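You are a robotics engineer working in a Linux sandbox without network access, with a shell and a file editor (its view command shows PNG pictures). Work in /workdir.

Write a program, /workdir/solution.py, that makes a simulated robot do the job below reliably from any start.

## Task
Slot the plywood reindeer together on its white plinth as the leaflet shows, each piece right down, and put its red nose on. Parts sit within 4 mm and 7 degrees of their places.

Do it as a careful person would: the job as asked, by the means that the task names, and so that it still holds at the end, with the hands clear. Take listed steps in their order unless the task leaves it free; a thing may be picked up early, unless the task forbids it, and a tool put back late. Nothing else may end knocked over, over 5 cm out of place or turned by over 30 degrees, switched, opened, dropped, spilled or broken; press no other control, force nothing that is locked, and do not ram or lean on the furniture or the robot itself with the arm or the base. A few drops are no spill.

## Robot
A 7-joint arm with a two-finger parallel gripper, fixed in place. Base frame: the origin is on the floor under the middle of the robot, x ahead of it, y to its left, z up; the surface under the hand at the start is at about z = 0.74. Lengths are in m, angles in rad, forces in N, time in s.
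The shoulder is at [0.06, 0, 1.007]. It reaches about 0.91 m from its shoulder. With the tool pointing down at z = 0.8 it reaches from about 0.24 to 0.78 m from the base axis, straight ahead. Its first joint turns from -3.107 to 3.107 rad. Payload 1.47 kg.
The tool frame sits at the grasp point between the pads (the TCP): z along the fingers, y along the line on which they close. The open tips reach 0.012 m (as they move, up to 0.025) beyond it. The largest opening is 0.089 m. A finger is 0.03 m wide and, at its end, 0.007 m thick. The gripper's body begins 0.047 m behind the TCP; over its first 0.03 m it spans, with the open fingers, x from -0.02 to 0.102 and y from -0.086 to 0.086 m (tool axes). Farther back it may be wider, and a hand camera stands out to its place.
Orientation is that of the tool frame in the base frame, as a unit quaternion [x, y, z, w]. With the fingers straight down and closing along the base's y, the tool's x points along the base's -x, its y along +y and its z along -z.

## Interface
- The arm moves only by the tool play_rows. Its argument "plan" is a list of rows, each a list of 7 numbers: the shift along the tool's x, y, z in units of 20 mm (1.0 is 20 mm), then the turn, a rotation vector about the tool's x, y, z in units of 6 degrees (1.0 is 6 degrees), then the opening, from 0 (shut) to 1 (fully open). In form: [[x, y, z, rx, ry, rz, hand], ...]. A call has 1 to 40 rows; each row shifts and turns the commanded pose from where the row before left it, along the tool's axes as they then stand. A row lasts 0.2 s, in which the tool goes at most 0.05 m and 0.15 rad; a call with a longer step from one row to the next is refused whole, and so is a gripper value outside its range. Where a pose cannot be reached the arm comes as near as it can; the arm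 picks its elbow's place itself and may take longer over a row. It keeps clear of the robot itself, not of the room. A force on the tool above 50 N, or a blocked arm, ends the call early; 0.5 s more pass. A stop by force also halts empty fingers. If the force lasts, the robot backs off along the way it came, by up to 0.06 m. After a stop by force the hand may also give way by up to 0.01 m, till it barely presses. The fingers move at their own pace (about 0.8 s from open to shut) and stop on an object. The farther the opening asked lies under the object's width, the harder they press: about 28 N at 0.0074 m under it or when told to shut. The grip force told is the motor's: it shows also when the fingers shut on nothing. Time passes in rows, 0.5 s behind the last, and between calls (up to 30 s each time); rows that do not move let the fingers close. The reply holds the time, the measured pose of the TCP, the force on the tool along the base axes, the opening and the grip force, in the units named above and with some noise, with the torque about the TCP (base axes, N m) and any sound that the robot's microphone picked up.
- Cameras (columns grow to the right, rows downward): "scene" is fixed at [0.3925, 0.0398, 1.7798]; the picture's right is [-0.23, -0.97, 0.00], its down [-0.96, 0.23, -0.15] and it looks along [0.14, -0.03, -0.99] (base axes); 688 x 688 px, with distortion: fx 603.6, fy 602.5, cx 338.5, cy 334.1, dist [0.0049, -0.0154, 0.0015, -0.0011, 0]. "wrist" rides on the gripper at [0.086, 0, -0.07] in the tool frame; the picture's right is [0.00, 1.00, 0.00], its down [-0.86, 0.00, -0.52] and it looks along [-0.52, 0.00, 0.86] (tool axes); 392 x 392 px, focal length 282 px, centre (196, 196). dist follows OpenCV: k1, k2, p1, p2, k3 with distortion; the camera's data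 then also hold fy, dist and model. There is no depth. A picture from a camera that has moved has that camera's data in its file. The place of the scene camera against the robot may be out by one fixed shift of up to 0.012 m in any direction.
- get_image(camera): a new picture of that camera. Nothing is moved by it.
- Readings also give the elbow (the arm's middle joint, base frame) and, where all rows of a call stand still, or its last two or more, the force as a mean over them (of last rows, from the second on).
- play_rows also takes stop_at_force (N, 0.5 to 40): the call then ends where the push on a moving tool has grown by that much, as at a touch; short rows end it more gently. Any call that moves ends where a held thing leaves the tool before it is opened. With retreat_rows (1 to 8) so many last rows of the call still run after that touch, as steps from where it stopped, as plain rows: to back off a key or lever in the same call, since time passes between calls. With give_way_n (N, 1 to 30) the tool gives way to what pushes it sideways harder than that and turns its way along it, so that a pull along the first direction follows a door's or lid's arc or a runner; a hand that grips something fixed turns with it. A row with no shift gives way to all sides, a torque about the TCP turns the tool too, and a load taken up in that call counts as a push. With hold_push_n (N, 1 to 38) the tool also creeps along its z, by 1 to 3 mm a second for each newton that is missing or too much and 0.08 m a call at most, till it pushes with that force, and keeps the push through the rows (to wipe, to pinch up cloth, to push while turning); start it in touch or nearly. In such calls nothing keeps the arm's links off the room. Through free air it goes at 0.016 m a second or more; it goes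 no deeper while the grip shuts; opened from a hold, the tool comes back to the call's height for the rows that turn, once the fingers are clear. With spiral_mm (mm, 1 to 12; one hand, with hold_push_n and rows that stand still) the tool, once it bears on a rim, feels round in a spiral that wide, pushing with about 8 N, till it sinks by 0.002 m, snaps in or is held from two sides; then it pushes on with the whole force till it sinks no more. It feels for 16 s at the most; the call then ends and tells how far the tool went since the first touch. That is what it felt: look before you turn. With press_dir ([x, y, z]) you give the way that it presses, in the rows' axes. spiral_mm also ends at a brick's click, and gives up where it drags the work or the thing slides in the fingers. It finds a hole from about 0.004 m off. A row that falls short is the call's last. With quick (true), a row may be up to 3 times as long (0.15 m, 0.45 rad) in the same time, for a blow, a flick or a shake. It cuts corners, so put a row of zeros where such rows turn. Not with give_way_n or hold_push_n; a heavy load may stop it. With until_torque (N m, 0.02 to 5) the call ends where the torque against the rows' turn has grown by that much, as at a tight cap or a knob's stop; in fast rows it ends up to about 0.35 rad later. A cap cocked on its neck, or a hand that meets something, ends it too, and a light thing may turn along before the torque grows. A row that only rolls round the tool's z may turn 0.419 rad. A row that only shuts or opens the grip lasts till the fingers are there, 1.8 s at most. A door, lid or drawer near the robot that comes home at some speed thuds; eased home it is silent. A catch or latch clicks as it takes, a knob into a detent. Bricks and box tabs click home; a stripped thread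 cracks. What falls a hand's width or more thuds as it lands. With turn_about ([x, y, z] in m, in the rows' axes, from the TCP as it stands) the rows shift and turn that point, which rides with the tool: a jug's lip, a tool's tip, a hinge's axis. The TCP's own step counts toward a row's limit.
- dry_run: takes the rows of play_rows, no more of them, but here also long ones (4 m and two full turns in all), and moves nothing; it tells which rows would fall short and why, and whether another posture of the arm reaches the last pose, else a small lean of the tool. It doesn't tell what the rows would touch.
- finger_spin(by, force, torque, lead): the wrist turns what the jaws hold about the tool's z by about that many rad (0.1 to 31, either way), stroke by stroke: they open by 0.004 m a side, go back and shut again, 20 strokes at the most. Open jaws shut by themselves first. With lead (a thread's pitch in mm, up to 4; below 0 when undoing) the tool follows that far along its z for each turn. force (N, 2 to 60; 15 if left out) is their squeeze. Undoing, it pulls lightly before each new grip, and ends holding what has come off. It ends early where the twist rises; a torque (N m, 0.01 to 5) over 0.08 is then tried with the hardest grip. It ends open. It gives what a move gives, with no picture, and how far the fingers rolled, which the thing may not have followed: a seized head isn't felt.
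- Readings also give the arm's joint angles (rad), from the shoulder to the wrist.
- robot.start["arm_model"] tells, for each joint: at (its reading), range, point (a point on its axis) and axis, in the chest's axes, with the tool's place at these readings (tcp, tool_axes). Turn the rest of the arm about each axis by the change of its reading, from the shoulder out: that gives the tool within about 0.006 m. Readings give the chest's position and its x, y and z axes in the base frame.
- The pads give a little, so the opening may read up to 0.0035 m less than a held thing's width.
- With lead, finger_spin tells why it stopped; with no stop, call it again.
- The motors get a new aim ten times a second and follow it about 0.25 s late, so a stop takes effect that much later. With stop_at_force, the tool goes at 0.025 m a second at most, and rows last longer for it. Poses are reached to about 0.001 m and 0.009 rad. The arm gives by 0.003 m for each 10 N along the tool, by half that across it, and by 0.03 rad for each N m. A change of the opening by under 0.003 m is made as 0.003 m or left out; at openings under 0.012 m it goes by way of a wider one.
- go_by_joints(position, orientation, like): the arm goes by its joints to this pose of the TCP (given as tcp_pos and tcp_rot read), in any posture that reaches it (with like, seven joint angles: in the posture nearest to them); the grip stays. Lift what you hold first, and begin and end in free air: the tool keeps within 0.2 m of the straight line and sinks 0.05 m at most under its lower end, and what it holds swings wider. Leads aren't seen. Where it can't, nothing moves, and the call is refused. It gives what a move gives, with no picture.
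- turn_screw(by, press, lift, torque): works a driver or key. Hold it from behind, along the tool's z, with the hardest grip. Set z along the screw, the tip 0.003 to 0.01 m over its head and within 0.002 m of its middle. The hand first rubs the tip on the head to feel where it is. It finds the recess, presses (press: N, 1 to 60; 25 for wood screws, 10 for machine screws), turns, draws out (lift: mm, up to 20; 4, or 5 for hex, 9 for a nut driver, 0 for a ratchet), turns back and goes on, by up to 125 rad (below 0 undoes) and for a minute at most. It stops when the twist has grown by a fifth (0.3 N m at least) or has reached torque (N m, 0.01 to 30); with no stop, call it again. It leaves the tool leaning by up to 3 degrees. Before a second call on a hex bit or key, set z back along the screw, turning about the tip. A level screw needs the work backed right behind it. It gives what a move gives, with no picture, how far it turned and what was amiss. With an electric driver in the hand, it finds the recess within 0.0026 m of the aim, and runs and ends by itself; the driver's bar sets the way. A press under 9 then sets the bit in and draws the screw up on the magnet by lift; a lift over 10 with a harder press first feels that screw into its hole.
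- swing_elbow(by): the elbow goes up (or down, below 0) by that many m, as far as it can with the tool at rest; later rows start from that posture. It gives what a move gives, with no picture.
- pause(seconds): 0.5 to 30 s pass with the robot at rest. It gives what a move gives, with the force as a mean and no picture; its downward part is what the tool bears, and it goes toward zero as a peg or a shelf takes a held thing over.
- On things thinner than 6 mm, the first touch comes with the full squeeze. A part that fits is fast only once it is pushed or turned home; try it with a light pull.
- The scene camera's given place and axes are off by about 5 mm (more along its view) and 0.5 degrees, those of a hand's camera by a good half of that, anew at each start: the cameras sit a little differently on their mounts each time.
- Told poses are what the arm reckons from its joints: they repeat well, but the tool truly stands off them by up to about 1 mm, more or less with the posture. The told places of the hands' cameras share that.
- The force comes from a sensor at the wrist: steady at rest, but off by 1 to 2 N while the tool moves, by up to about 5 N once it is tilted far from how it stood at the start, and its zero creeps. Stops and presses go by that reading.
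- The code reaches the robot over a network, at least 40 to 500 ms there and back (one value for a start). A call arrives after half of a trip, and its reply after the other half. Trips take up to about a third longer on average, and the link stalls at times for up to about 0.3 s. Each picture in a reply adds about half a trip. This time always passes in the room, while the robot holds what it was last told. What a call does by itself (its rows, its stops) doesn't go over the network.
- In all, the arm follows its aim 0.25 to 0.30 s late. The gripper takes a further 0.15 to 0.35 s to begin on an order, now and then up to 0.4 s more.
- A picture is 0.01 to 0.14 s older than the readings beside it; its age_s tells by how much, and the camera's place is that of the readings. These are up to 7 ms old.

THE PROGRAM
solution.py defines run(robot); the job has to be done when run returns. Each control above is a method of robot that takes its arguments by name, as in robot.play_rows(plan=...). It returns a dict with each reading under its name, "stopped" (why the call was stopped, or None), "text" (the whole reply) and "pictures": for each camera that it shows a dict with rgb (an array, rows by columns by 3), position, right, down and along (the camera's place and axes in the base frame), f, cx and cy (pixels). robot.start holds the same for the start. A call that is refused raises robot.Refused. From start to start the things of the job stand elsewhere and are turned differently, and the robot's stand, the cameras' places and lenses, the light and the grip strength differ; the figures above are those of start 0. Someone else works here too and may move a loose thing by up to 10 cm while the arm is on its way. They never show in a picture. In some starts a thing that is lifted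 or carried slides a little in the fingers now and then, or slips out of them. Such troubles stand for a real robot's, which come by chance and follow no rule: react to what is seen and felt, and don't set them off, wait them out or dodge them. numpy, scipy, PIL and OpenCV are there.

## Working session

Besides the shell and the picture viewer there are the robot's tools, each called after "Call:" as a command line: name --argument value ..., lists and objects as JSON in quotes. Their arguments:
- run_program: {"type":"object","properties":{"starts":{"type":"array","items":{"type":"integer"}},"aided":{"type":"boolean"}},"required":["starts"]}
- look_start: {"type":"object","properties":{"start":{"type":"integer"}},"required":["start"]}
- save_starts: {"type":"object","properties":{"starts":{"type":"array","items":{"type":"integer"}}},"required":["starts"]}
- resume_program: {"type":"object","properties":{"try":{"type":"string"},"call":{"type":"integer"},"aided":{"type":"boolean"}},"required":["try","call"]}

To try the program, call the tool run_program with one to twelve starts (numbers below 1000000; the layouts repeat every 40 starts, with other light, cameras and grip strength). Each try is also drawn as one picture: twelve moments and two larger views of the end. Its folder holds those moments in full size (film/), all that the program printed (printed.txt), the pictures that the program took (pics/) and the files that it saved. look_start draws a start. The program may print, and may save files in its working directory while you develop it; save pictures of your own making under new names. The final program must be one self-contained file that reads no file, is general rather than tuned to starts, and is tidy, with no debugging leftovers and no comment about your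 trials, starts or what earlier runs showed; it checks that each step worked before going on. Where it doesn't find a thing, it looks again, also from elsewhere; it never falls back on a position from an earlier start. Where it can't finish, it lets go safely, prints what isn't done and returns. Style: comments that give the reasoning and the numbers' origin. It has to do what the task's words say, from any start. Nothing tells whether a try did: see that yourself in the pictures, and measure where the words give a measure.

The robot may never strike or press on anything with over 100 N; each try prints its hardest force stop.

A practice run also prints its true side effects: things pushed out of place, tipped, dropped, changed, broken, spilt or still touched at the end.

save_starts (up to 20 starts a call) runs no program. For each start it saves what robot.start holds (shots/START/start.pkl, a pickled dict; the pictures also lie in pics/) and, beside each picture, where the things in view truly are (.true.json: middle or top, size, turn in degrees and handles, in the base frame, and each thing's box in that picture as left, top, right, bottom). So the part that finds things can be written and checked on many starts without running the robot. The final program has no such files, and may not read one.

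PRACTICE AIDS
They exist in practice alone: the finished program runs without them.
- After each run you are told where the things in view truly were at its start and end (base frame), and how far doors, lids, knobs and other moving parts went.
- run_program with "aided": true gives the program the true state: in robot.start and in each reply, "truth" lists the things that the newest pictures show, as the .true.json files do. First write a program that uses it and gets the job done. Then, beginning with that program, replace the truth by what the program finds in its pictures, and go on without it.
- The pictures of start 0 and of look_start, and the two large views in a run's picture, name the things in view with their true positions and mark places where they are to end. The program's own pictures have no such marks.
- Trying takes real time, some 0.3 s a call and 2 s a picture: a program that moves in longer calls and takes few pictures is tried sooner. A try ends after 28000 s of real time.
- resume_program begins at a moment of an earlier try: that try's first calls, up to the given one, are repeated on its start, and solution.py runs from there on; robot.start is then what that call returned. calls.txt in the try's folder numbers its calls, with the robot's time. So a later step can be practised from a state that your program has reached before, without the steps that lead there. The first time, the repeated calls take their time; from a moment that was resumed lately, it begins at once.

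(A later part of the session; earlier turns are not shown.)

```bash
cd /workdir && ls && wc -l src/*.py && cat src/a_geom.py src/b_kit.py
```

```text
all_.py
asm4.py
axis.pkl
bundle.py
dev.py
diag.py
e1.py
e10.py
e11.py
e2.py
e3.py
e4.py
e5.py
e6.py
e7.py
e8.py
e9.py
ed.py
ex1.py
ex2.py
ex3.py
ex4.py
ex5.py
ex6.py
ex7.py
ex_asm.py
fake.py
harness.py
lg.sh
lib.py
m.png
m1.png
mk.py
mont.py
o2.txt
pics
refine.py
refined.pkl
runs
shots
show.py
solution.py
src
src_bak1
src_bak2
src_old
start0
t1.py
t10.py
t11.py
t12.py
t13.py
t14.py
t15.py
t16.py
t17.py
t18.py
t19.py
t2.py
t20.py
t21.py
t22.py
t23.py
t24.py
t25.py
t26.py
t27.py
t28.py
t2b.py
t3.py
t4.py
t5.py
t6.py
t7.py
t8.py
t9.py
tab.py
tr.py
v.py
vis0.py
   271 src/a_geom.py
   218 src/b_kit.py
   418 src/c_vision.py
   141 src/d_arm.py
   419 src/e_plan.py
   453 src/f_job.py
  1920 total
from contextlib import suppress
from copy import copy
from dataclasses import dataclass
from functools import cache, cached_property
from itertools import islice, product, takewhile

import cv2
import numpy as np
from scipy.spatial import cKDTree
from scipy.spatial.transform import Rotation

# --------------------------------------------------------------------------------------------------
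# Poses: 4 x 4 matrices (or stacks of them), in millimetres and degrees
# --------------------------------------------------------------------------------------------------

inv = np.linalg.inv
norm = np.linalg.norm
UP = np.array([0.0, 0.0, 1.0])


def pose(place=(0, 0, 0), **turns):
    """A pose at place, turned about its own axes in the order given: pose(p, z=90, y=10)."""
    T = np.eye(4)
    T[:3, 3] = place
    for axis, angle in turns.items():
        T[:3, :3] = T[:3, :3] @ Rotation.from_euler(axis, angle, degrees=True).as_matrix()
    return T


def twisted(twist):
    """The pose for six numbers, a shift and a rotation vector; or a stack of poses for rows."""
    twist = np.array(twist, float)
    rows = twist.reshape(-1, 6)
    T = np.tile(np.eye(4), (len(rows), 1, 1))
    T[:, :3, 3] = rows[:, :3]
    T[:, :3, :3] = Rotation.from_rotvec(rows[:, 3:], degrees=True).as_matrix()
    return T.reshape(*twist.shape[:-1], 4, 4)


def twist_of(T):
    turn = Rotation.from_matrix(T[..., :3, :3]).as_rotvec(degrees=True)
    return np.concatenate([T[..., :3, 3], turn], -1)


def raised(T, height):
    return pose(height * UP) @ T


def apply(T, points):
    """Points carried by a pose; for a stack of poses, one set of points for each."""
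    points = np.asarray(points, float)
    shift = T[..., :3, 3] if points.ndim == 1 else T[..., None, :3, 3]
    return points @ np.swapaxes(T[..., :3, :3], -1, -2) + shift


def unit(v):
    return v / (norm(v, axis=-1, keepdims=True) + 1e-12)


def dot(a, b):
    return (a * b).sum(-1)


def angle_between(a, b):
    return np.degrees(np.arccos(np.clip(dot(unit(a), unit(b)), -1, 1)))


def turn_between(a, b):
    """The rotation vector of the shortest turn from direction a to direction b."""
    return unit(np.cross(a, b)) * angle_between(a, b)[..., None]


def tipped(axis):
    """The shortest turn that takes z to the axis, as a pose (or a stack, for several axes)."""
    turn = turn_between(UP, axis + [1e-6, 0, 0])
    return twisted(np.concatenate([0 * turn, turn], -1))


def heading(direction):
    return np.degrees(np.arctan2(direction[..., 1], direction[..., 0]))


def wrap(angle):
    return (angle + 180) % 360 - 180


def ramp(value, low, high):
    """0 at low, 1 at high, straight in between."""
    return np.clip((value - low) / (high - low), 0, 1)


def spaced(low, high, step):
    """From low to high, both included, in equal steps no longer than step."""
    return np.linspace(low, high, int(np.ceil(abs(high - low) / step)) + 1)


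def lattice(*axes):
    return np.stack(np.meshgrid(*axes, indexing="ij"), -1).reshape(-1, len(axes))


def circle(radius, count):
    turn = np.linspace(0, 2 * np.pi, count, endpoint=False)
    return radius * np.c_[np.cos(turn), np.sin(turn), 0 * turn]


def all_round(count):
    """Directions spread evenly over the sphere, on a spiral that turns by the golden angle."""
    z, turn = np.linspace(1, -1, count), 2.39996 * np.arange(count)
    return np.c_[np.sqrt(1 - z * z) * np.cos(turn), np.sqrt(1 - z * z) * np.sin(turn), z]


# --------------------------------------------------------------------------------------------------
# Shapes: what room they take, what they hide, and which of their edges a camera sees
# --------------------------------------------------------------------------------------------------

class Prism:
    """An outline in the x-z plane of frame, given anticlockwise, with a thickness along y."""

    def __init__(self, outline, thick, frame=np.eye(4), holes=(), bevel=0.5, creases=True):
        self.loops = [np.array(outline, float)] + [np.array(hole, float)[::-1] for hole in holes]
        self.corners = np.vstack(self.loops)
        self.sides = np.vstack([np.roll(loop, -1, 0) - loop for loop in self.loops])
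        self.half, self.bevel, self.creases = thick / 2, bevel, creases
        self.frame, self.local = frame, inv(frame)
        self.low, self.high = self.corners.min(0), self.corners.max(0)
        self.centre = apply(frame, np.insert((self.low + self.high) / 2, 1, 0))
        self.radius = np.hypot(norm(self.high - self.low) / 2, self.half)
        self.samples = None

    def contains(self, xz):
        a, d = self.corners, self.sides
        x, z = xz[:, :1], xz[:, 1:]
        crossing = a[:, 0] + (z - a[:, 1]) * d[:, 0] / (d[:, 1] + 1e-9)
        return (((a[:, 1] > z) != (a[:, 1] + d[:, 1] > z)) & (x < crossing)).sum(1) % 2 == 1

    def skin(self, step):
        """Points all over the surface and along its edges, about step apart."""
        rim = np.vstack([a + np.outer(spaced(0, 1, step / norm(d))[:-1], d)
                         for a, d in zip(self.corners, self.sides)])
        face = lattice(*(spaced(a, b, step)[1:-1] for a, b in zip(self.low, self.high)))
        face = face[self.contains(face)]
        points = [np.insert(rim, 1, y, axis=1) for y in spaced(-self.half, self.half, step)]
        points += [np.insert(face, 1, y, axis=1) for y in (-self.half, self.half)]
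        return apply(self.frame, np.vstack(points))

    def patches(self, step):
        """The surface as patches step long: their middles, and their normals scaled by the area."""
        face = lattice(*(np.arange(a + step / 2, b, step) for a, b in zip(self.low, self.high)))
        face = face[self.contains(face)]
        ends = np.cumsum(norm(self.sides, axis=1))
        run = np.arange(step / 2, ends[-1], step)
        side = np.searchsorted(ends, run)
        along = unit(self.sides[side])
        rim = self.corners[side] + self.sides[side] + along * (run - ends[side])[:, None]
        points = [np.insert(rim, 1, 0, axis=1)]
        areas = [np.insert(along[:, ::-1] * [1, -1], 1, 0, axis=1) * step * 2 * self.half]
        for sign in (-1, 1):
            points.append(np.insert(face, 1, sign * self.half, axis=1))
            areas.append(np.tile([0, sign * step ** 2, 0], (len(face), 1)))
        return apply(self.frame, np.vstack(points)), np.vstack(areas) @ self.frame[:3, :3].T

    def polygons(self, eye):
        """Polygons that together cover the prism in any picture."""
        near, far = (apply(self.frame, np.insert(self.loops[0], 1, y, axis=1))
                     for y in (-self.half, self.half))
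        return [near, far, *np.stack([near, np.roll(near, 1, 0), np.roll(far, 1, 0), far], 1)]

    def hides(self, eye, points):
        """Whether the prism lies between each point and the eye."""
        hidden = norm(np.cross(self.centre - points, unit(eye - points)), axis=1) < self.radius
        if not hidden.any():
            return hidden
        start = apply(self.local, points[hidden])
        ray = apply(self.local, eye) - start
        # The stretch of each ray between the two faces, laid into the outline's plane.
        t = (np.array([-self.half, self.half]) - start[:, 1:2]) / (ray[:, 1:2] + 1e-9)
        t = np.clip(np.sort(t), 0, 1)
        p = (start + ray * t[:, :1])[:, ::2]
        d = (ray * (t[:, 1:] - t[:, :1]))[:, None, ::2]
        gap, side = self.corners - p[:, None], self.sides
        det = d[..., 0] * side[:, 1] - d[..., 1] * side[:, 0] + 1e-12
        s = (gap[..., 0] * side[:, 1] - gap[..., 1] * side[:, 0]) / det
        u = (gap[..., 0] * d[..., 1] - gap[..., 1] * d[..., 0]) / det
        crossed = ((s > 0) & (s < 1) & (u >= 0) & (u < 1)).any(1)
        hidden[hidden] = (t[:, 1] > t[:, 0]) & (crossed | self.contains(p))
        return hidden

    def sample_edges(self):
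        """Rows of: point, direction, normals of the two faces that meet there, convex, bevel."""
        across, rows = np.array([0, 1.0, 0]), []
        for loop in self.loops:
            corners = np.insert(loop, 1, 0, axis=1)
            sides = np.roll(corners, -1, 0) - corners
            normals = unit(np.cross(across, sides))
            for corner, side, normal, last in zip(corners, sides, normals, np.roll(normals, 1, 0)):
                # Samples stay 1 mm off the corners, where the picture's blur bends an edge.
                length = norm(side)
                for s in np.arange(1.25 + (length - 2.5) % 1.5 / 2, length - 1, 1.5):
                    for face in (across, -across):
                        point = corner + side * s / length + face * self.half
                        point -= (face + normal) * self.bevel
                        rows.append([*point, *unit(side), *normal, *face, 1, self.bevel])
                for y in np.linspace(-0.55, 0.55, 5) * self.half:
                    convex = dot(last, side) < 0
                    rows.append([*(corner + across * y), *across, *normal, *last, convex, 0])
        return np.array(rows)

    def edges(self, eye):
        """Edge points that face the eye, their outward normals across the line of sight, and
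        which of them lie on the silhouette (the others are creases between two visible faces)."""
        if self.samples is None:
            self.samples = self.sample_edges()
        point, along, n1, n2, convex, bevel = np.split(self.samples, [3, 6, 9, 12, 13], axis=1)
        sight = unit(apply(self.local, eye) - point)
        c1, c2 = dot(n1, sight), dot(n2, sight)
        rim = (c1 * c2 < 0) & (convex[:, 0] > 0)
        # A crease shows if its faces differ by 25 degrees and neither is seen nearly edge on.
        crease = (np.minimum(c1, c2) > 0.25) & (dot(n1, n2) < 0.9) & self.creases
        out = unit(np.cross(along, sight))
        out *= np.where(dot(out, n1 + n2) < 0, -1, 1)[:, None]
        point = point + bevel * np.where(rim[:, None], out, unit(n1 + n2))
        keep = rim | crease
        return apply(self.frame, point[keep]), out[keep] @ self.frame[:3, :3].T, rim[keep]


def box(x, y, z, frame=np.eye(4)):
    """The prism between the given limits along each axis of frame."""
    (x0, x1), (y0, y1), (z0, z1) = sorted(x), sorted(y), sorted(z)
    outline = [(x0, z0), (x1, z0), (x1, z1), (x0, z1)]
    return Prism(outline, y1 - y0, frame @ pose((0, (y0 + y1) / 2, 0)))


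class Ball:
    """A ball that stands on a flat in the plane z = 0, with a hole in the middle of the flat."""

    def __init__(self, radius, height, hole):
        self.radius, self.hole = radius, hole
        self.centre = np.array([0, 0, height - radius])

    def patches(self, step):
        normals = all_round(int(4 * np.pi * (self.radius / step) ** 2))
        points = self.centre + self.radius * normals
        points[:, 2] = np.maximum(points[:, 2], 0)
        return points, normals * step ** 2

    def skin(self, step):
        return self.patches(step)[0]

    def polygons(self, eye):
        return [self.centre + self.radius * self.horizon(eye)]

    def hides(self, eye, points):
        ray, to_centre = unit(eye - points), self.centre - points
        return (dot(ray, to_centre) > 3) & (norm(np.cross(to_centre, ray), axis=1) < self.radius)

    def horizon(self, eye):
        """The sphere's normals along its silhouette."""
        sight, sine = unit(eye - self.centre), self.radius / norm(eye - self.centre)
        return apply(tipped(sight), circle(np.sqrt(1 - sine ** 2), 60) + sine * UP)

    def edges(self, eye):
        """The whole sphere's silhouette, so that it serves whichever way the flat is turned."""
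        out = self.horizon(eye)
        return self.centre + self.radius * out, out, np.ones(len(out), bool)

    def cut(self, axes, sight, outward):
        """For each axis, how far the flat draws the silhouette in along each outward direction."""
        toward, aside = -axes @ outward.T, abs(axes @ sight)[:, None]
        reach = np.minimum(self.centre[2] / (self.radius * np.hypot(toward, aside) + 1e-9), 1)
        angle = np.maximum(np.arccos(reach) - np.arctan2(aside, toward), 0)
        return self.radius * (1 - np.cos(angle))


# --------------------------------------------------------------------------------------------------
# The kit. Its measures were taken from wrist pictures rectified onto the faces of the parts.
# A piece's frame has x along the ply, y across it and z up, with the origin at its lower edge.
# --------------------------------------------------------------------------------------------------

def mirrored(half):
    return half + [(-x, z) for x, z in reversed(half)]


def rounded(length, width, radius):
    """The outline of a rectangle with round corners."""
    return [(sx * (length / 2 - radius) + radius * np.cos(np.radians(start + a)),
             sz * (width / 2 - radius) + radius * np.sin(np.radians(start + a)))
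            for sx, sz, start in ((1, 1, 0), (-1, 1, 90), (-1, -1, 180), (1, -1, 270))
            for a in (0, 22.5, 45, 67.5, 90)]


PLY = 9.0
LEGS = mirrored([
    (8.3, 57), (15.1, 49.1), (26.9, 13.5), (26, 2.5), (27.5, 0), (40.5, 0), (42, 2.5), (42.2, 12.1),
    (29.8, 69.2), (28.6, 92.2), (20.9, 102), (6.4, 102), (5, 99.5), (5, 80)])
SADDLE = mirrored([(5, 24.5), (5, 2.6), (7, 0.3), (28.7, 0.5), (28.7, 26.1), (17.9, 45.7)])
EARS = mirrored([
    (5, 12), (5, 2.5), (6.9, 0), (14.9, 0.2), (18.9, 11.5), (34.1, 13.6), (45.1, 29.5), (28, 31.2),
    (14.4, 25)])
ANTLERS = mirrored([
    (5, 13.9), (5, 2.5), (7, 0), (15.7, 0.4), (15.9, 26.3), (24.8, 40.5), (45.3, 48.6),
    (52.5, 65.1), (51.4, 69.3), (47.7, 70.8), (44.3, 69.4), (42.8, 66.6), (38.2, 55.7), (31, 52.9),
    (29.6, 56.9), (32.9, 65.3), (28.7, 86.9), (26.7, 90), (23.4, 90.7), (20.4, 89.3), (19, 86),
    (21.1, 71.9), (15, 76.4), (10.6, 76.5), (8, 72.8), (9.4, 68.6), (19.8, 59.4), (18.4, 47.6),
    (5.3, 27)])
BODY = [
    (-65.2, 0.5), (-52, 0.5), (-50, 2.7), (-50, 22), (-40, 22), (-40, 2.7), (-38, 0.5), (38, 0.5),
    (40, 2.7), (40, 22), (50, 22), (50, 2.7), (52, 0.5), (60.5, 0.3), (75.8, 16.5), (79.8, 60.4),
    (87.9, 82.6), (123.9, 82.7), (133.7, 90.4), (133.2, 103.4), (109, 103.5), (100.6, 111.9),
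    (97.7, 125.5), (92, 125.7), (89, 123.7), (89.7, 113.4), (79.9, 113.6), (79.4, 123.1),
    (77.6, 125.7), (68, 125.7), (65.2, 123.5), (65.8, 115.5), (55.9, 115.7), (55.4, 123.6),
    (53.8, 126), (46.8, 125), (42.8, 107.9), (38.3, 70.4), (28.2, 56.4), (-1.7, 56.9), (-2.5, 53.7),
    (-2.5, 44.3), (-12.8, 44.4), (-13, 54.1), (-14.8, 56.5), (-58.4, 56.8), (-72.4, 70.1),
    (-86.9, 75.4), (-86.7, 60.9), (-77.2, 47.7), (-79.4, 14.6)]
NOSE = Ball(radius=10.5, height=19.0, hole=3.5)

# Where a piece is taken by its faces: (x, z) of the fingertips, the best place first. Deep grips
# hold best; the flanks of saddle and ears let the fingers pass beside the body.
FACE_HOLDS = {
    "legs": [(0, 45), (0, 62), (-20, 75), (20, 75), (-30, 20), (30, 20)],
    "body": [(2, 21), (10, 31), (60, 76), (-45, 30), (60, 30), (105, 90)],
    "saddle": [(-23, 14), (23, 14), (0, 26)],
    "ears": [(-23, 11.5), (23, 11.5), (0, 12)],
    "antlers": [(-22, 32), (22, 32), (0, 21), (-25, 45), (25, 45)]}
# Where a piece that lies flat is taken by two opposite edges: (x, z) midway between them, the
# direction from one to the other in degrees off x, the width there, and the play to either side.
# The edges are parallel, or a side faces a corner: from a taper the pads would squeeze it out.
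EDGE_HOLDS = {
    "legs": [(0, 82, 0, 59, 8), (-28, 37, -15, 17, 8), (28, 37, 15, 17, 8),
             (-34, 7, 0, 16, 0), (34, 7, 0, 16, 0)],
    "body": [(14, 28.5, 90, 56, 8), (-28, 28.5, 90, 56, 8), (62, 78, -20, 46, 4), (-42, 30, 45, 75, 0)],
    "saddle": [(0, 13, 0, 57.4, 8), (0, 23, 90, 45.4, 16), (-2, 17, 29, 62.6, 0), (2, 17, -29, 62.6, 0)],
    "ears": [(0, 12.5, 90, 25, 8), (-30, 22, 82, 18.3, 4), (30, 22, -82, 18.3, 4)],
    "antlers": [(0, 13, 0, 31.6, 8), (-28, 64, 24, 44, 4), (28, 64, -24, 44, 4),
                (-32, 68.6, 68, 47, 4), (32, 68.6, -68, 47, 4)]}
# Where the nose's centre lies on the pads: beside their middle, and behind their tips. Only with
# the nose near a corner can the hand lean far without the pads touching the table.
BALL_HOLDS = [(0, 7), (0, 5.5), (-5, 5.5), (5, 5.5), (-10, 5), (10, 5)]
PEG = (122.2, 0, 103.6)  # its foot on the body's snout
PLINTH_HEIGHT = 26.0
BOARD_THICKNESS = 9.0
TABLE_END = 650.0  # either side of the board's middle; a wall or another table follows


class Thing:
    """Something in the room. Its shapes are matched with pictures; its rest only takes up room."""

    def __init__(self, name, colour, shapes, rest=(), grain=3.0, at=None):
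        self.name, self.colour, self.grain = name, colour, grain
        self.shapes, self.solids = shapes, [*shapes, *rest]
        self.pose = at  # None if unknown; in the base frame, or in the tool frame while it is held
        self.held = False

    @cached_property
    def skin(self):
        return np.vstack([solid.skin(self.grain) for solid in self.solids])

    @cached_property
    def patches(self):
        """About a hundred patches, whatever the thing's size."""
        area = norm(self.shapes[0].patches(2.0)[1], axis=1).sum()
        return self.shapes[0].patches(np.sqrt(area / 100))

    @cached_property
    def core(self):
        """Points 3 mm under the surface. What the thing merely touches stays away from these."""
        points, areas = self.shapes[0].patches(2.5)
        points = points - 3 * unit(areas)
        if isinstance(self.shapes[0], Ball):
            return points[areas[:, 2] > 0]  # the lower half has the hole for a peg
        return points[cKDTree(self.shapes[0].skin(1.0)).query(points)[0] > 2.7]

    @cached_property
    def middle(self):
        if isinstance(self.shapes[0], Ball):
            return self.shapes[0].centre
        points, areas = self.shapes[0].patches(2.0)
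        return np.average(points, 0, norm(areas, axis=1))

    @property
    def place(self):
        return apply(self.pose, self.middle)

    def pose_at(self, tool):
        """Its pose in the base frame when the tool is at the given pose."""
        return tool @ self.pose if self.held else self.pose


class Piece(Thing):
    """A part to be put on. It ends at seat in its parent's frame, after sliding down by travel.
    Turned about its upright by any multiple of symmetry (degrees) it is the same."""

    def __init__(self, name, colour, shapes, parent, seat, travel, symmetry, rails=None):
        super().__init__(name, colour, shapes)
        self.parent, self.seat, self.travel, self.rails = parent, seat, travel, rails
        self.kind = name.split()[-1]
        self.flat = isinstance(shapes[0], Prism)
        self.twins = np.array([pose(z=angle) for angle in range(0, 360, symmetry)])

    def distinct(self, poses, count):
        """The first count poses that are unlike all before them, by 12 mm at some point."""
        marks = self.middle + 35 * np.eye(3) * self.flat
        points, kept = apply(poses, marks), []
        left = np.ones(len(poses), bool)
        while left.any() and len(kept) < count:
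            kept.append(poses[left.argmax()])
            gaps = norm(points[:, None] - apply(kept[-1] @ self.twins, marks), axis=-1)
            left &= gaps.max(2).min(1) > 12
        return np.array(kept)


def make_kit():
    """The board, the plinth, and the pieces in the leaflet's order. Board and plinth have their
    origins in the middle of their tops; the plinth's x points to the reindeer's head."""
    level = pose(x=90)
    slab = Prism(mirrored([(380, -150), (380, 150)]), BOARD_THICKNESS, raised(level, -4.5), creases=False)
    board = Thing("board", "board", [slab], grain=5.0)
    mortises = [[(x - 5.2, z - 8.5), (x + 5.2, z - 8.5), (x + 5.2, z + 8.5), (x - 5.2, z + 8.5)]
                for x in (-45, 45) for z in (-34, 34)]
    upper = Prism(rounded(204, 114, 15), 20, raised(level, -10), mortises, creases=False)
    lower = Prism(rounded(210, 120, 18), 14, raised(level, -19), creases=False)
    plinth = Thing("plinth", "white", [upper], [lower], grain=5.0)

    def crosswise(name, colour, outline, parent, x, z, travel, rails):
        return Piece(name, colour, [Prism(outline, PLY)], parent, pose((x, 0, z), z=90), travel, 180, rails)

    body = Piece("body", "brown", [Prism(BODY, PLY)], plinth, pose((0, 0, 46)), 44, 360, (-72, 68, 12))
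    return board, plinth, [
        crosswise("front legs", "brown", LEGS, plinth, 45, -12, 12, (-48, 48, 12)),
        crosswise("hind legs", "brown", LEGS, plinth, -45, -12, 12, (-48, 48, 12)),
        body,
        crosswise("saddle", "red", SADDLE, body, -7.7, 20.5, 36, (-32, 32, 9)),
        crosswise("ears", "brown", EARS, body, 60.5, 103.8, 22, (-32, 32, 9)),
        crosswise("antlers", "cream", ANTLERS, body, 84.6, 100.3, 25.5, (-32, 32, 9)),
        Piece("nose", "red", [NOSE], body, pose(PEG), 11, 15)]


def make_leaflet(board):
    """Not the leaflet itself but all the room it may take, in the board's frame: it stands behind
    the board, up to 90 mm off its middle, is 420 mm wide and leans back by 35 degrees."""
    sheet = box((-310, 310), (0, 4), (0, 330), pose((0, 150, -BOARD_THICKNESS), x=-35))
    return Thing("leaflet", None, [], [sheet], grain=8.0, at=board.pose)


def make_racks(board, plinth, pieces):
    """What is glued to the board, in its frame: bars round the plinth, and two rails beside each
    piece or a block under the nose, taken from where the pieces stand at first."""
    floor = inv(board.pose) @ raised(plinth.pose, -PLINTH_HEIGHT)
    parts = []
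    for side in (-1, 1):
        parts.append(box((-62, 62), (60.5 * side, 72 * side), (0, 8), floor))
        parts.append(box((105.5 * side, 117 * side), (-36, 36), (0, 8), floor))
    for piece in pieces:
        if piece.pose is None or angle_between(piece.pose[:3, 2], UP) > 10:
            continue
        T = inv(board.pose) @ piece.pose
        floor = pose((*T[:2, 3], 0), z=heading(T[:3, 0]) * piece.flat)
        if piece.flat:
            *length, height = piece.rails
            parts += [box(length, (5 * side, 12 * side), (0, height), floor) for side in (-1, 1)]
        else:
            parts += [box((-12, 12), (-12, 12), (0, 8), floor), box((-2, 2), (-2, 2), (8, 18), floor)]
    return Thing("racks", "board", [], parts, at=board.pose)


def fingertip(opening):
    """How far the tips reach beyond the TCP: the fingers swing on links 55 mm long."""
    return np.sqrt(55.0 ** 2 - (opening / 2 - 8.9) ** 2) - 30.0


def finger_limits(opening):
    """The two fingers as boxes in the tool frame: thin ends, thick roots, and the links behind."""
    tip, y = fingertip(opening), opening / 2
    limits = [((-15, 15), (y, y + 7), (tip - 14, tip)),
              ((-15, 15), (y, y + 14), (tip - 50, tip - 14)),
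              ((-18, 18), (y, y + 26), (tip - 60, tip - 48)),
              ((-18, 18), (y, y + 52 - opening / 9), (tip - 105, tip - 60))]
    return [(x, sorted(np.multiply(y, side)), z) for x, y, z in limits for side in (-1, 1)]


def make_fingers(opening):
    """The fingers as a calibrated wrist camera sees them; their ends show 2.5 mm short of their
    reach, and their side toward the camera is a little wider than the pads."""
    profile = np.array([(0, -37), (8.6, -37), (8.6, -16.7), (7.5, -16.7), (7.5, 0), (0, 0)])
    profile += (opening / 2, fingertip(opening) - 2.5)
    ends = [Prism(profile, 29.4, pose((0.6, 0, 0), z=side), bevel=0, creases=False) for side in (-90, 90)]
    roots = [box(x, y, (z[0], min(z[1], profile[0, 1] + 2))) for x, y, z in finger_limits(opening)[2:]]
    fingers = Thing("fingers", "black", ends, roots, at=np.eye(4))
    fingers.held = True
    return fingers
```

```bash
cd /workdir && cat src/f_job.py
```

```text
# --------------------------------------------------------------------------------------------------
# The job
# --------------------------------------------------------------------------------------------------

TABLE = 740.0  # roughly, as the task gives it; the board's height is measured
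HIGH = TABLE + 360  # up here the hand is well over the reindeer and the leaflet (both 270 mm)
HOME = hand_pose((560, 0, HIGH), 180)
SURE = 0.55  # the share of edges that agree is 0.7 to 0.95 for a right pose, under 0.45 for a wrong one
GONE = 0.35  # with a smaller share, a thing is not where it was
TOUCH = 4.0  # N: twice the force reading's error while the tool moves
AIM = 10.0  # how far over the mouth of its slot a piece is aimed
# The slots' chamfers take in a piece that is 2 mm off, so a miss is tried again in such steps.
RETRIES = [(0, 0), (0, 0), (2, 0), (-2, 0), (0, 2), (0, -2)]
STEPS = 80  # the job takes 16 steps if all goes well, and a slip adds two to five
PATIENCE = 6  # so many setbacks without a piece being lifted, and there is nothing left to try


class Job:
    def __init__(self, robot):
        self.arm = Arm(robot)
        self.board, self.plinth, self.pieces = make_kit()
        self.eyes = Eyes(self.board, [self.plinth, *self.pieces])
        self.seated = []
        self.surveys = 0
        self.unsure = True  # whether things may have moved since the last survey
        self.nose_stand = None  # where the nose stood at first, upright on a peg
        self.first_hold = None  # the picture of a piece just gripped, and its pose in the hand then
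        self.setbacks = 0  # since a piece was last lifted
        self.failed = []  # holds at which taking a piece has just failed

    def space(self, without=None):
        return Space(self.board, self.plinth, self.eyes.others(without), self.arm.shoulder)

    @property
    def held(self):
        return next((piece for piece in self.pieces if piece.held), None)

    def route(self, goal):
        """A way round everything to goal, with the fingers as they are and whatever they hold."""
        piece = self.held
        load = apply(piece.pose, piece.skin) if piece else None
        return self.space(piece).route(self.arm.pose, goal, self.arm.width, load)

    def go(self, goal):
        path = self.route(goal)
        if path is None or not self.arm.can_follow(path):
            raise NoWay("there is no clear way")
        self.arm.follow(path)
        # Ways are planned with the elbow up, but the arm picks its place by itself.
        sag = self.space(self.held).posture(goal)[0][2] - self.arm.elbow[2]
        if sag > 60:
            self.arm.raise_elbow(sag)

    def rise(self):
        """Takes the hand up over everything; straight up and gently if it is hemmed in."""
        arm = self.arm
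        if self.board.pose is not None and arm.pose[2, 3] < HIGH - 20:
            top = self.space(self.held).within_reach(raised(arm.pose, HIGH - arm.pose[2, 3]))
            path = self.route(top)
            if path:
                arm.follow(path)
            elif arm.straight(top, 5, touch=2 * TOUCH):
                raise Setback("the hand is caught")

    def go_home(self):
        self.rise()
        self.arm.unfold(HOME)

    # Looking --------------------------------------------------------------------------------------

    def survey(self):
        """Pictures of the whole work place from 460 mm up. The camera zigzags, since from places
        in one line a plate can look edge on in all pictures. Every other survey is taken from
        other places, to see what the last had hidden."""
        self.go_home()
        self.arm.grip(OPEN)
        self.surveys += 1
        pictures = []
        for index, y in enumerate(np.linspace(-400, 400, 6)):
            near = (index + self.surveys) % 2
            self.arm.unfold(view_pose((470 if near else 590, y, TABLE), 460, 180, 0))
            pictures.append(self.arm.picture())
        self.arm.unfold(HOME)
        return pictures

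    def look_at(self, thing, count, pitches=(5, 25, 40, 55)):
        """Pictures from count places that show much of the thing and lie well apart."""
        arm, space, (points, areas) = self.arm, self.space(), thing.patches
        points, areas = apply(thing.pose, points), areas @ thing.pose[:3, :3].T
        distance = 125 + 1.1 * thing.shapes[0].radius
        views = np.array([view_pose(thing.place, distance + farther, yaw, pitch)
                          for farther, yaw, pitch in lattice((0, 70), np.arange(0, 360, 30), pitches)])
        strains = space.strain(views)
        usable = [i for i in np.flatnonzero(strains < np.inf)
                  if all(space.clear(views[i], opening, 20) for opening in (OPEN, 0))]
        views, eyes = views[usable], apply(views[usable], self.eyes.mount[:3, 3])
        shown = np.array([np.maximum(dot(areas, unit(eye - points)), 0)
                          @ ~self.eyes.hidden(view, points + 1.5 * unit(areas), self.eyes.others(thing))
                          / norm(eye - thing.place) for view, eye in zip(views, eyes)])
        worth = np.sqrt(shown / shown.max(initial=1e-9)) - 0.003 * strains[usable]
        pictures = []
        while len(pictures) < count and (worth > 0).any():
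            turns = abs(swing_and_spin(views)[1] - swing_and_spin(arm.pose)[1])
            best = np.where(worth > 0, worth * (1 - 0.002 * turns), -1).argmax()
            try:
                self.go(views[best])
            except NoWay:
                worth[best] = 0
                continue
            if arm.opening < OPEN:
                arm.grip(OPEN)  # so that the fingers are out of the picture's middle
            pictures.append(arm.picture())
            worth = worth * ramp(angle_between(eyes - thing.place, eyes[best] - thing.place), 10, 60)
        return pictures

    def find_plinth(self, pictures):
        """Finds the plinth anywhere on the board; what is built on it goes along."""
        eyes, plinth, before = self.eyes, self.plinth, self.plinth.pose
        eyes.find_slab(plinth, pictures, self.board.pose[2, 3] + PLINTH_HEIGHT)
        if eyes.fit([plinth], pictures, [5, 5, 10, 0.03, 0.03, 2], (8, 4, 2)) < SURE:
            plinth.pose = before
            raise Setback("the plinth was not found")
        for piece in self.seated:
            piece.pose = plinth.pose @ inv(before) @ piece.pose
        self.board.pose[2, 3] = plinth.pose[2, 3] - PLINTH_HEIGHT

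    def search(self, piece, pictures, around=None):
        """Searches the pictures for the piece: at its seat, and all over the table or near a point."""
        space, before = self.space(piece), piece.pose
        places = lattice(np.arange(200, 950, 7), np.arange(-750, 750, 7), space.table + np.arange(5, 250, 7))
        x, y, _ = apply(inv(self.board.pose), places).T
        keep = (abs(x) < TABLE_END) & ((y < 165) | (abs(x) > 310))  # not in the leaflet
        # Only the reindeer stands higher than the tallest piece.
        keep &= (places[:, 2] < space.table + 130) | (norm((places - self.plinth.place)[:, :2], axis=1) < 150)
        if around is not None:
            keep &= norm(places - around, axis=1) < 130
        lots = self.eyes.guesses(piece, pictures, places[keep])
        if piece.parent is self.plinth or piece.parent in self.seated:
            lots.append(((piece.parent.pose @ piece.seat)[None], np.array([2, 2, 6, 4, 4, 2])))
        found = self.eyes.search(piece, pictures, lots, space.bears) > SURE
        piece.pose = piece.pose if found else before
        return found

    def find_pieces(self, pictures):
        """Checks all pieces, and searches for those that are not where they were: the largest
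        first, since a small one would also fit on a large one of its colour."""
        for piece in sorted(self.pieces, key=lambda piece: -len(piece.skin)):
            before = piece.pose
            there = before is not None and self.eyes.fit([piece], pictures, [1.5, 1.5, 1.5, 1, 1, 1], (3, 2)) > GONE
            piece.pose = before
            if not there:
                self.search(piece, pictures)
                self.seated = [other for other in self.seated if other is not piece]

    def get_bearings(self):
        """Calibrates the camera, and finds the board, the plinth and the pieces."""
        eyes, board = self.eyes, self.board
        pictures = self.survey()
        if eyes.calibrate(pictures) < SURE:
            raise Setback("the fingers were not found in the pictures")
        eyes.find_slab(board, pictures, TABLE + BOARD_THICKNESS)
        eyes.balance_white(pictures)
        self.find_plinth(pictures)
        eyes.fit([board], pictures, [5, 5, 0.01, 0.01, 0.01, 2], (8, 4, 2))
        # What is fixed to the board shares its pose, and so follows when its height is corrected.
        eyes.things.append(make_leaflet(board))
        self.find_pieces(pictures)
        eyes.things.append(make_racks(board, self.plinth, self.pieces))
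        nose = self.pieces[-1]
        self.nose_stand = None if nose.pose is None else nose.place

    def look_round(self):
        if self.plinth.pose is None:
            return self.get_bearings()
        pictures = self.survey()
        if self.measure_reindeer(pictures) < GONE:
            self.find_plinth(pictures)
        self.find_pieces(pictures)

    def measure_reindeer(self, pictures):
        """Fits what is built so far, as one; then the body alone, which has play on the legs."""
        agreement = self.eyes.fit([self.plinth, *self.seated], pictures, [1, 1, 0.7, 0.1, 0.1, 0.3], (4, 2))
        for body in (piece for piece in self.seated if piece.kind == "body"):
            agreement = min(agreement, self.eyes.fit([body], pictures, [0.7, 0.5, 0.3, 0.5, 0.2, 0.5], (3, 2)))
        self.board.pose[2, 3] = self.plinth.pose[2, 3] - PLINTH_HEIGHT
        return agreement

    def refine(self, piece, pictures):
        turn = 3 if piece.flat else 0.01
        return self.eyes.fit([piece], pictures, [3, 3, 3, turn, turn, turn], (8, 4, 2), pose(piece.place)) > SURE

    def measure(self, piece, pictures):
        """Whether the piece is in the pictures, about where it was thought to be."""
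        if norm((piece.place - self.plinth.place)[:2]) < 150:
            self.measure_reindeer(pictures)
        if not self.refine(piece, pictures):
            return False
        # A piece that fell may have jostled its neighbours.
        for other in self.missing:
            if other is not piece and other.pose is not None and norm(other.place - piece.place) < 100:
                before = other.pose
                if not self.refine(other, pictures):
                    other.pose = before
        # A plate that lies flat tells the height of the floor just there, for the fingertips' sake.
        error = self.space(piece).heights(piece.place[None])[0] - PLY / 2
        if abs(error) < 4 and abs(piece.pose[2, 1]) > 0.998:
            self.board.pose[2, 3] += error
        return True

    def locate(self, piece):
        """Measures the piece from close by. If it is not there, searches round about."""
        for _ in range(0 if piece.pose is None else 3):
            pictures, expected = self.look_at(piece, 2), piece.place
            if self.measure(piece, pictures):
                return
            if not self.search(piece, pictures, expected):
                break
        piece.pose = None
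        raise Setback(f"the {piece.name} was not found")

    def is_seated(self, piece):
        """Right down (1.5 mm), and within well under the 4 mm and 7 degrees that the task allows."""
        error = inv(piece.parent.pose @ piece.seat @ piece.twins) @ piece.pose
        shift = apply(error, piece.middle) - piece.middle
        turn = norm(twist_of(error)[:, 3:], axis=1) * piece.flat
        return ((norm(shift, axis=1) < 3) & (shift[:, 2] < 1.5) & (turn < 5)).any()

    def track(self, piece):
        """Looks how the held piece sits in the fingers now, and gives the picture."""
        picture = self.arm.picture()
        first_picture, piece.pose = self.first_hold
        piece.pose = self.eyes.find_slide(piece, first_picture, picture) @ piece.pose
        self.fit_in_hand(piece, picture)
        return picture

    def fit_in_hand(self, piece, picture):
        """Only a plate that is held by its edges shows well enough to be moved far by the fit."""
        play = 1.5 if piece.flat and self.arm.width > PLY + 3 else 0.15
        turn = np.array([0.4, 1.5 * play, 0.4]) * (1 if piece.flat else 0.01)
        self.eyes.fit([piece], [picture], [play, 0.5, play, *turn], about=pose((0, 0, 15)))

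    # Handling -------------------------------------------------------------------------------------

    def choose(self, piece, planner):
        """The best transfer for which there is a clear way that the arm can follow, if any."""
        space = self.space()
        for transfer in islice(planner.transfers(), 25):
            grip, start = transfer.grip, piece.pose @ transfer.grip.pose
            lifted, end = pose(planner.lift) @ start, transfer.target @ grip.pose
            there = space.route(self.arm.pose, space.gate(start, grip.width + GAP), grip.width + GAP)
            onward = there and planner.space.route(lifted, raised(end, self.hover(piece, transfer)),
                                                   grip.width, apply(inv(grip.pose), piece.skin))
            if onward and self.arm.can_follow([*there, start, start, *onward, raised(end, transfer.short)]):
                return transfer
        return None

    @staticmethod
    def hover(piece, transfer):
        return piece.travel + HOVER if transfer.seats else HOVER

    def take(self, piece, grip, lift):
        """Grips the piece and lifts it. Gives whether it sits in the fingers as planned."""
        arm = self.arm
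        self.failed.append(grip.hold)
        arm.grip(grip.width + GAP)
        gate = inv(piece.pose) @ self.space().gate(piece.pose @ grip.pose, arm.opening)
        self.go(piece.pose @ gate)
        # The arm's own error changes with its posture, so the last look is taken from here.
        turn = 0.5 if piece.flat else 0.01
        if self.eyes.fit([piece], [arm.picture()], [0.7, 0.7, 0.4, turn, turn, turn], (4, 2), pose(piece.place)) < GONE:
            raise Setback(f"the {piece.name} is no longer where it was")
        goal = piece.pose @ grip.pose
        arm.straight(piece.pose @ gate)
        if arm.straight(goal, 5, touch=1.5 * TOUCH):
            # Close to the goal, it is the table under the fingertips: they come just off it.
            if norm(arm.pose[:3, 3] - goal[:3, 3]) > 3:
                raise Setback("the fingers met something on their way in")
            arm.straight(raised(arm.pose, 1))
        arm.grip(0)
        play = 2 if grip.width == PLY else 6
        if not PLY - 2 < arm.width < grip.width + play:
            raise Setback(f"the fingers closed to {arm.width:.0f} mm, not {grip.width:.0f}")
        # The pads draw the piece into their middle, and turn a plate's faces in line with them.
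        piece.pose, piece.held = pose((inv(arm.pose) @ goal)[:3, 3] * [1, 0, 1]) @ inv(grip.pose), True
        if piece.flat and arm.width < PLY + 1:
            pads, normal = pose((0, 0, fingertip(PLY) - 5)), piece.pose[:3, 1]
            turn = turn_between(normal, np.array([0, np.copysign(1, normal[1]), 0]))
            piece.pose = pads @ twisted([0, 0, 0, *turn]) @ inv(pads) @ piece.pose
            piece.pose[1, 3] = 0
        picture = arm.picture()
        self.fit_in_hand(piece, picture)
        self.first_hold = picture, piece.pose
        arm.straight(pose(lift) @ arm.pose, 6)
        self.setbacks, self.failed = 0, []
        return arm.width > grip.width - play

    def push(self, piece, planner):
        """Gently pushes a piece that cannot be gripped where it lies."""
        arm, self.failed = self.arm, []
        arm.grip(0)
        for start, end in islice(planner.pushes(), 10):
            with suppress(NoWay):
                self.go(self.space().gate(start, 0))
                if arm.straight(start, 5, touch=1.5 * TOUCH):
                    raise Setback("the fingers met something on their way in")
                arm.straight(end, 3, touch=2 * TOUCH)
                piece.pose = pose((arm.pose - start)[:3, 3] * [1, 1, 0]) @ piece.pose
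                return self.withdraw()
        raise Setback(f"there is no room to take the {piece.name}")

    def deliver(self, piece, transfer):
        self.track(piece)
        self.go(raised(transfer.target @ inv(piece.pose), self.hover(piece, transfer)))
        (self.insert if transfer.seats else self.set_down)(piece, transfer)

    def lower(self, goal, lowest):
        """Goes down over goal till the piece touches, but no lower than lowest."""
        return self.arm.straight(raised(goal, lowest[2, 3] - goal[2, 3]), 3, touch=TOUCH)

    def insert(self, piece, transfer):
        """Lowers the piece into its slot, gently; after a miss it looks and tries again."""
        def is_in():
            """From 6 mm in, the slot guides the piece and it slides home by its own weight."""
            return arm.pose[2, 3] - goal[2, 3] < piece.travel - 6

        arm, twin = self.arm, inv(piece.parent.pose @ piece.seat) @ transfer.target
        arm.straight(raised(arm.pose, AIM - HOVER), 5, touch=TOUCH)
        for offset in RETRIES:
            if self.measure_reindeer([self.track(piece)]) < GONE:
                raise Setback("the reindeer is not as it was")
            seat = piece.parent.pose @ pose((*offset, 0)) @ piece.seat @ twin
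            goal = seat @ inv(piece.pose)
            arm.straight(raised(goal, piece.travel + 5), 5, touch=TOUCH)
            # A piece can only have slid down, so it touches before the hand is as low as planned.
            self.lower(goal, raised(seat @ transfer.grip.pose, transfer.short))
            # The mortises have no chamfer. Feeling round would twist a piece held off its middle.
            if not is_in() and piece.kind == "legs":
                arm.feel_for_hole()
            if is_in():
                return self.release(piece, seat)
            arm.straight(raised(arm.pose, AIM), 5)
        raise Setback(f"the {piece.name} does not go into its slot")

    def set_down(self, piece, transfer):
        self.track(piece)
        goal = transfer.target @ inv(piece.pose)
        self.arm.straight(raised(goal, LIFT), 5, touch=TOUCH)
        touched = self.lower(goal, raised(transfer.target @ transfer.grip.pose, transfer.short - 0.5))
        self.release(piece, raised(self.arm.pose @ piece.pose, 0 if touched else -transfer.short))

    def release(self, piece, place):
        piece.pose, piece.held = place, False
        self.withdraw()

    def withdraw(self):
        """Lets go of whatever is between the fingers, and draws the hand back along them."""
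        arm = self.arm
        if arm.opening < arm.width - 2:
            arm.grip(arm.width + GAP)
        arm.straight(self.space().gate(arm.pose, arm.opening), 10)

    def put_aside(self, piece):
        """Sets a held piece down on the bare table, to be taken anew."""
        self.go_home()
        self.track(piece)
        grip = Grip(inv(piece.pose), self.arm.width)
        for transfer in islice(Planner(piece, self.space(piece)).ways_to_set_down([grip], HOME @ piece.pose), 8):
            with suppress(NoWay):
                return self.deliver(piece, transfer)
        raise Setback(f"there is no room to set the {piece.name} down")

    def back_off(self, setback):
        """Notes whether the piece is lost, and takes an empty hand out of the way."""
        piece, self.unsure = self.held, True
        self.setbacks += 1
        if piece and (isinstance(setback, Slipped) or self.arm.width < PLY / 2):
            piece.pose, piece.held = None, False
        if not self.held and self.plinth.pose is not None and self.arm.pose[2, 3] < HIGH - 20:
            with suppress(Setback):
                self.withdraw()

    # Step by step ---------------------------------------------------------------------------------

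    @property
    def missing(self):
        return [piece for piece in self.pieces if piece not in self.seated]

    def advance(self, piece):
        """Ticks the piece off if it is seen to be in its seat; else moves it there, or nearer."""
        self.locate(piece)
        if self.is_seated(piece):
            self.seated.append(piece)
            return
        if not piece.flat and (self.nose_stand is None or norm(piece.place - self.nose_stand) > 6):
            self.eyes.find_axis(piece, self.look_at(piece, 2) + self.look_at(piece, 4, pitches=(55, 68)))
        planner = Planner(piece, self.space(piece), self.failed)
        transfer = self.choose(piece, planner)
        if transfer is None:
            self.push(piece, planner)
        elif self.take(piece, transfer.grip, planner.lift):
            self.deliver(piece, transfer)

    def inspect(self):
        """Looks at the whole reindeer once more, since a later piece may have moved an earlier one."""
        pictures = self.look_at(next(piece for piece in self.pieces if piece.kind == "body"), 3)
        self.measure_reindeer(pictures)
        for piece in self.pieces:
            turn = 1 if piece.flat else 0.01
            agreement = self.eyes.fit([piece], pictures, [1, 1, 1, turn, turn, turn], (4, 2), pose(piece.place))
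            if agreement < GONE or not self.is_seated(piece):
                self.seated.remove(piece)
        return not self.missing

    def step(self):
        """Does the next thing that is due. Gives whether the reindeer is finished."""
        if self.held:
            self.put_aside(self.held)
        elif self.unsure:
            self.look_round()
            self.unsure = False
        elif self.missing:
            self.advance(self.missing[0])
        else:
            return self.inspect()
        return False

    def finish(self):
        """Leaves the hand empty and clear of everything."""
        with suppress(Setback):
            if self.held:
                self.put_aside(self.held)
        with suppress(Setback):
            self.go_home()


def run(robot):
    job = Job(robot)
    for _ in range(STEPS):
        try:
            if job.step():
                break
        except Setback as setback:
            print(f"Setback: {setback}")
            job.back_off(setback)
            if job.setbacks == PATIENCE:
                break
    job.finish()
    if job.missing:
        print("Not done. Not in place:", ", ".join(piece.name for piece in job.missing))
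    else:
        print("The reindeer is finished.")
```

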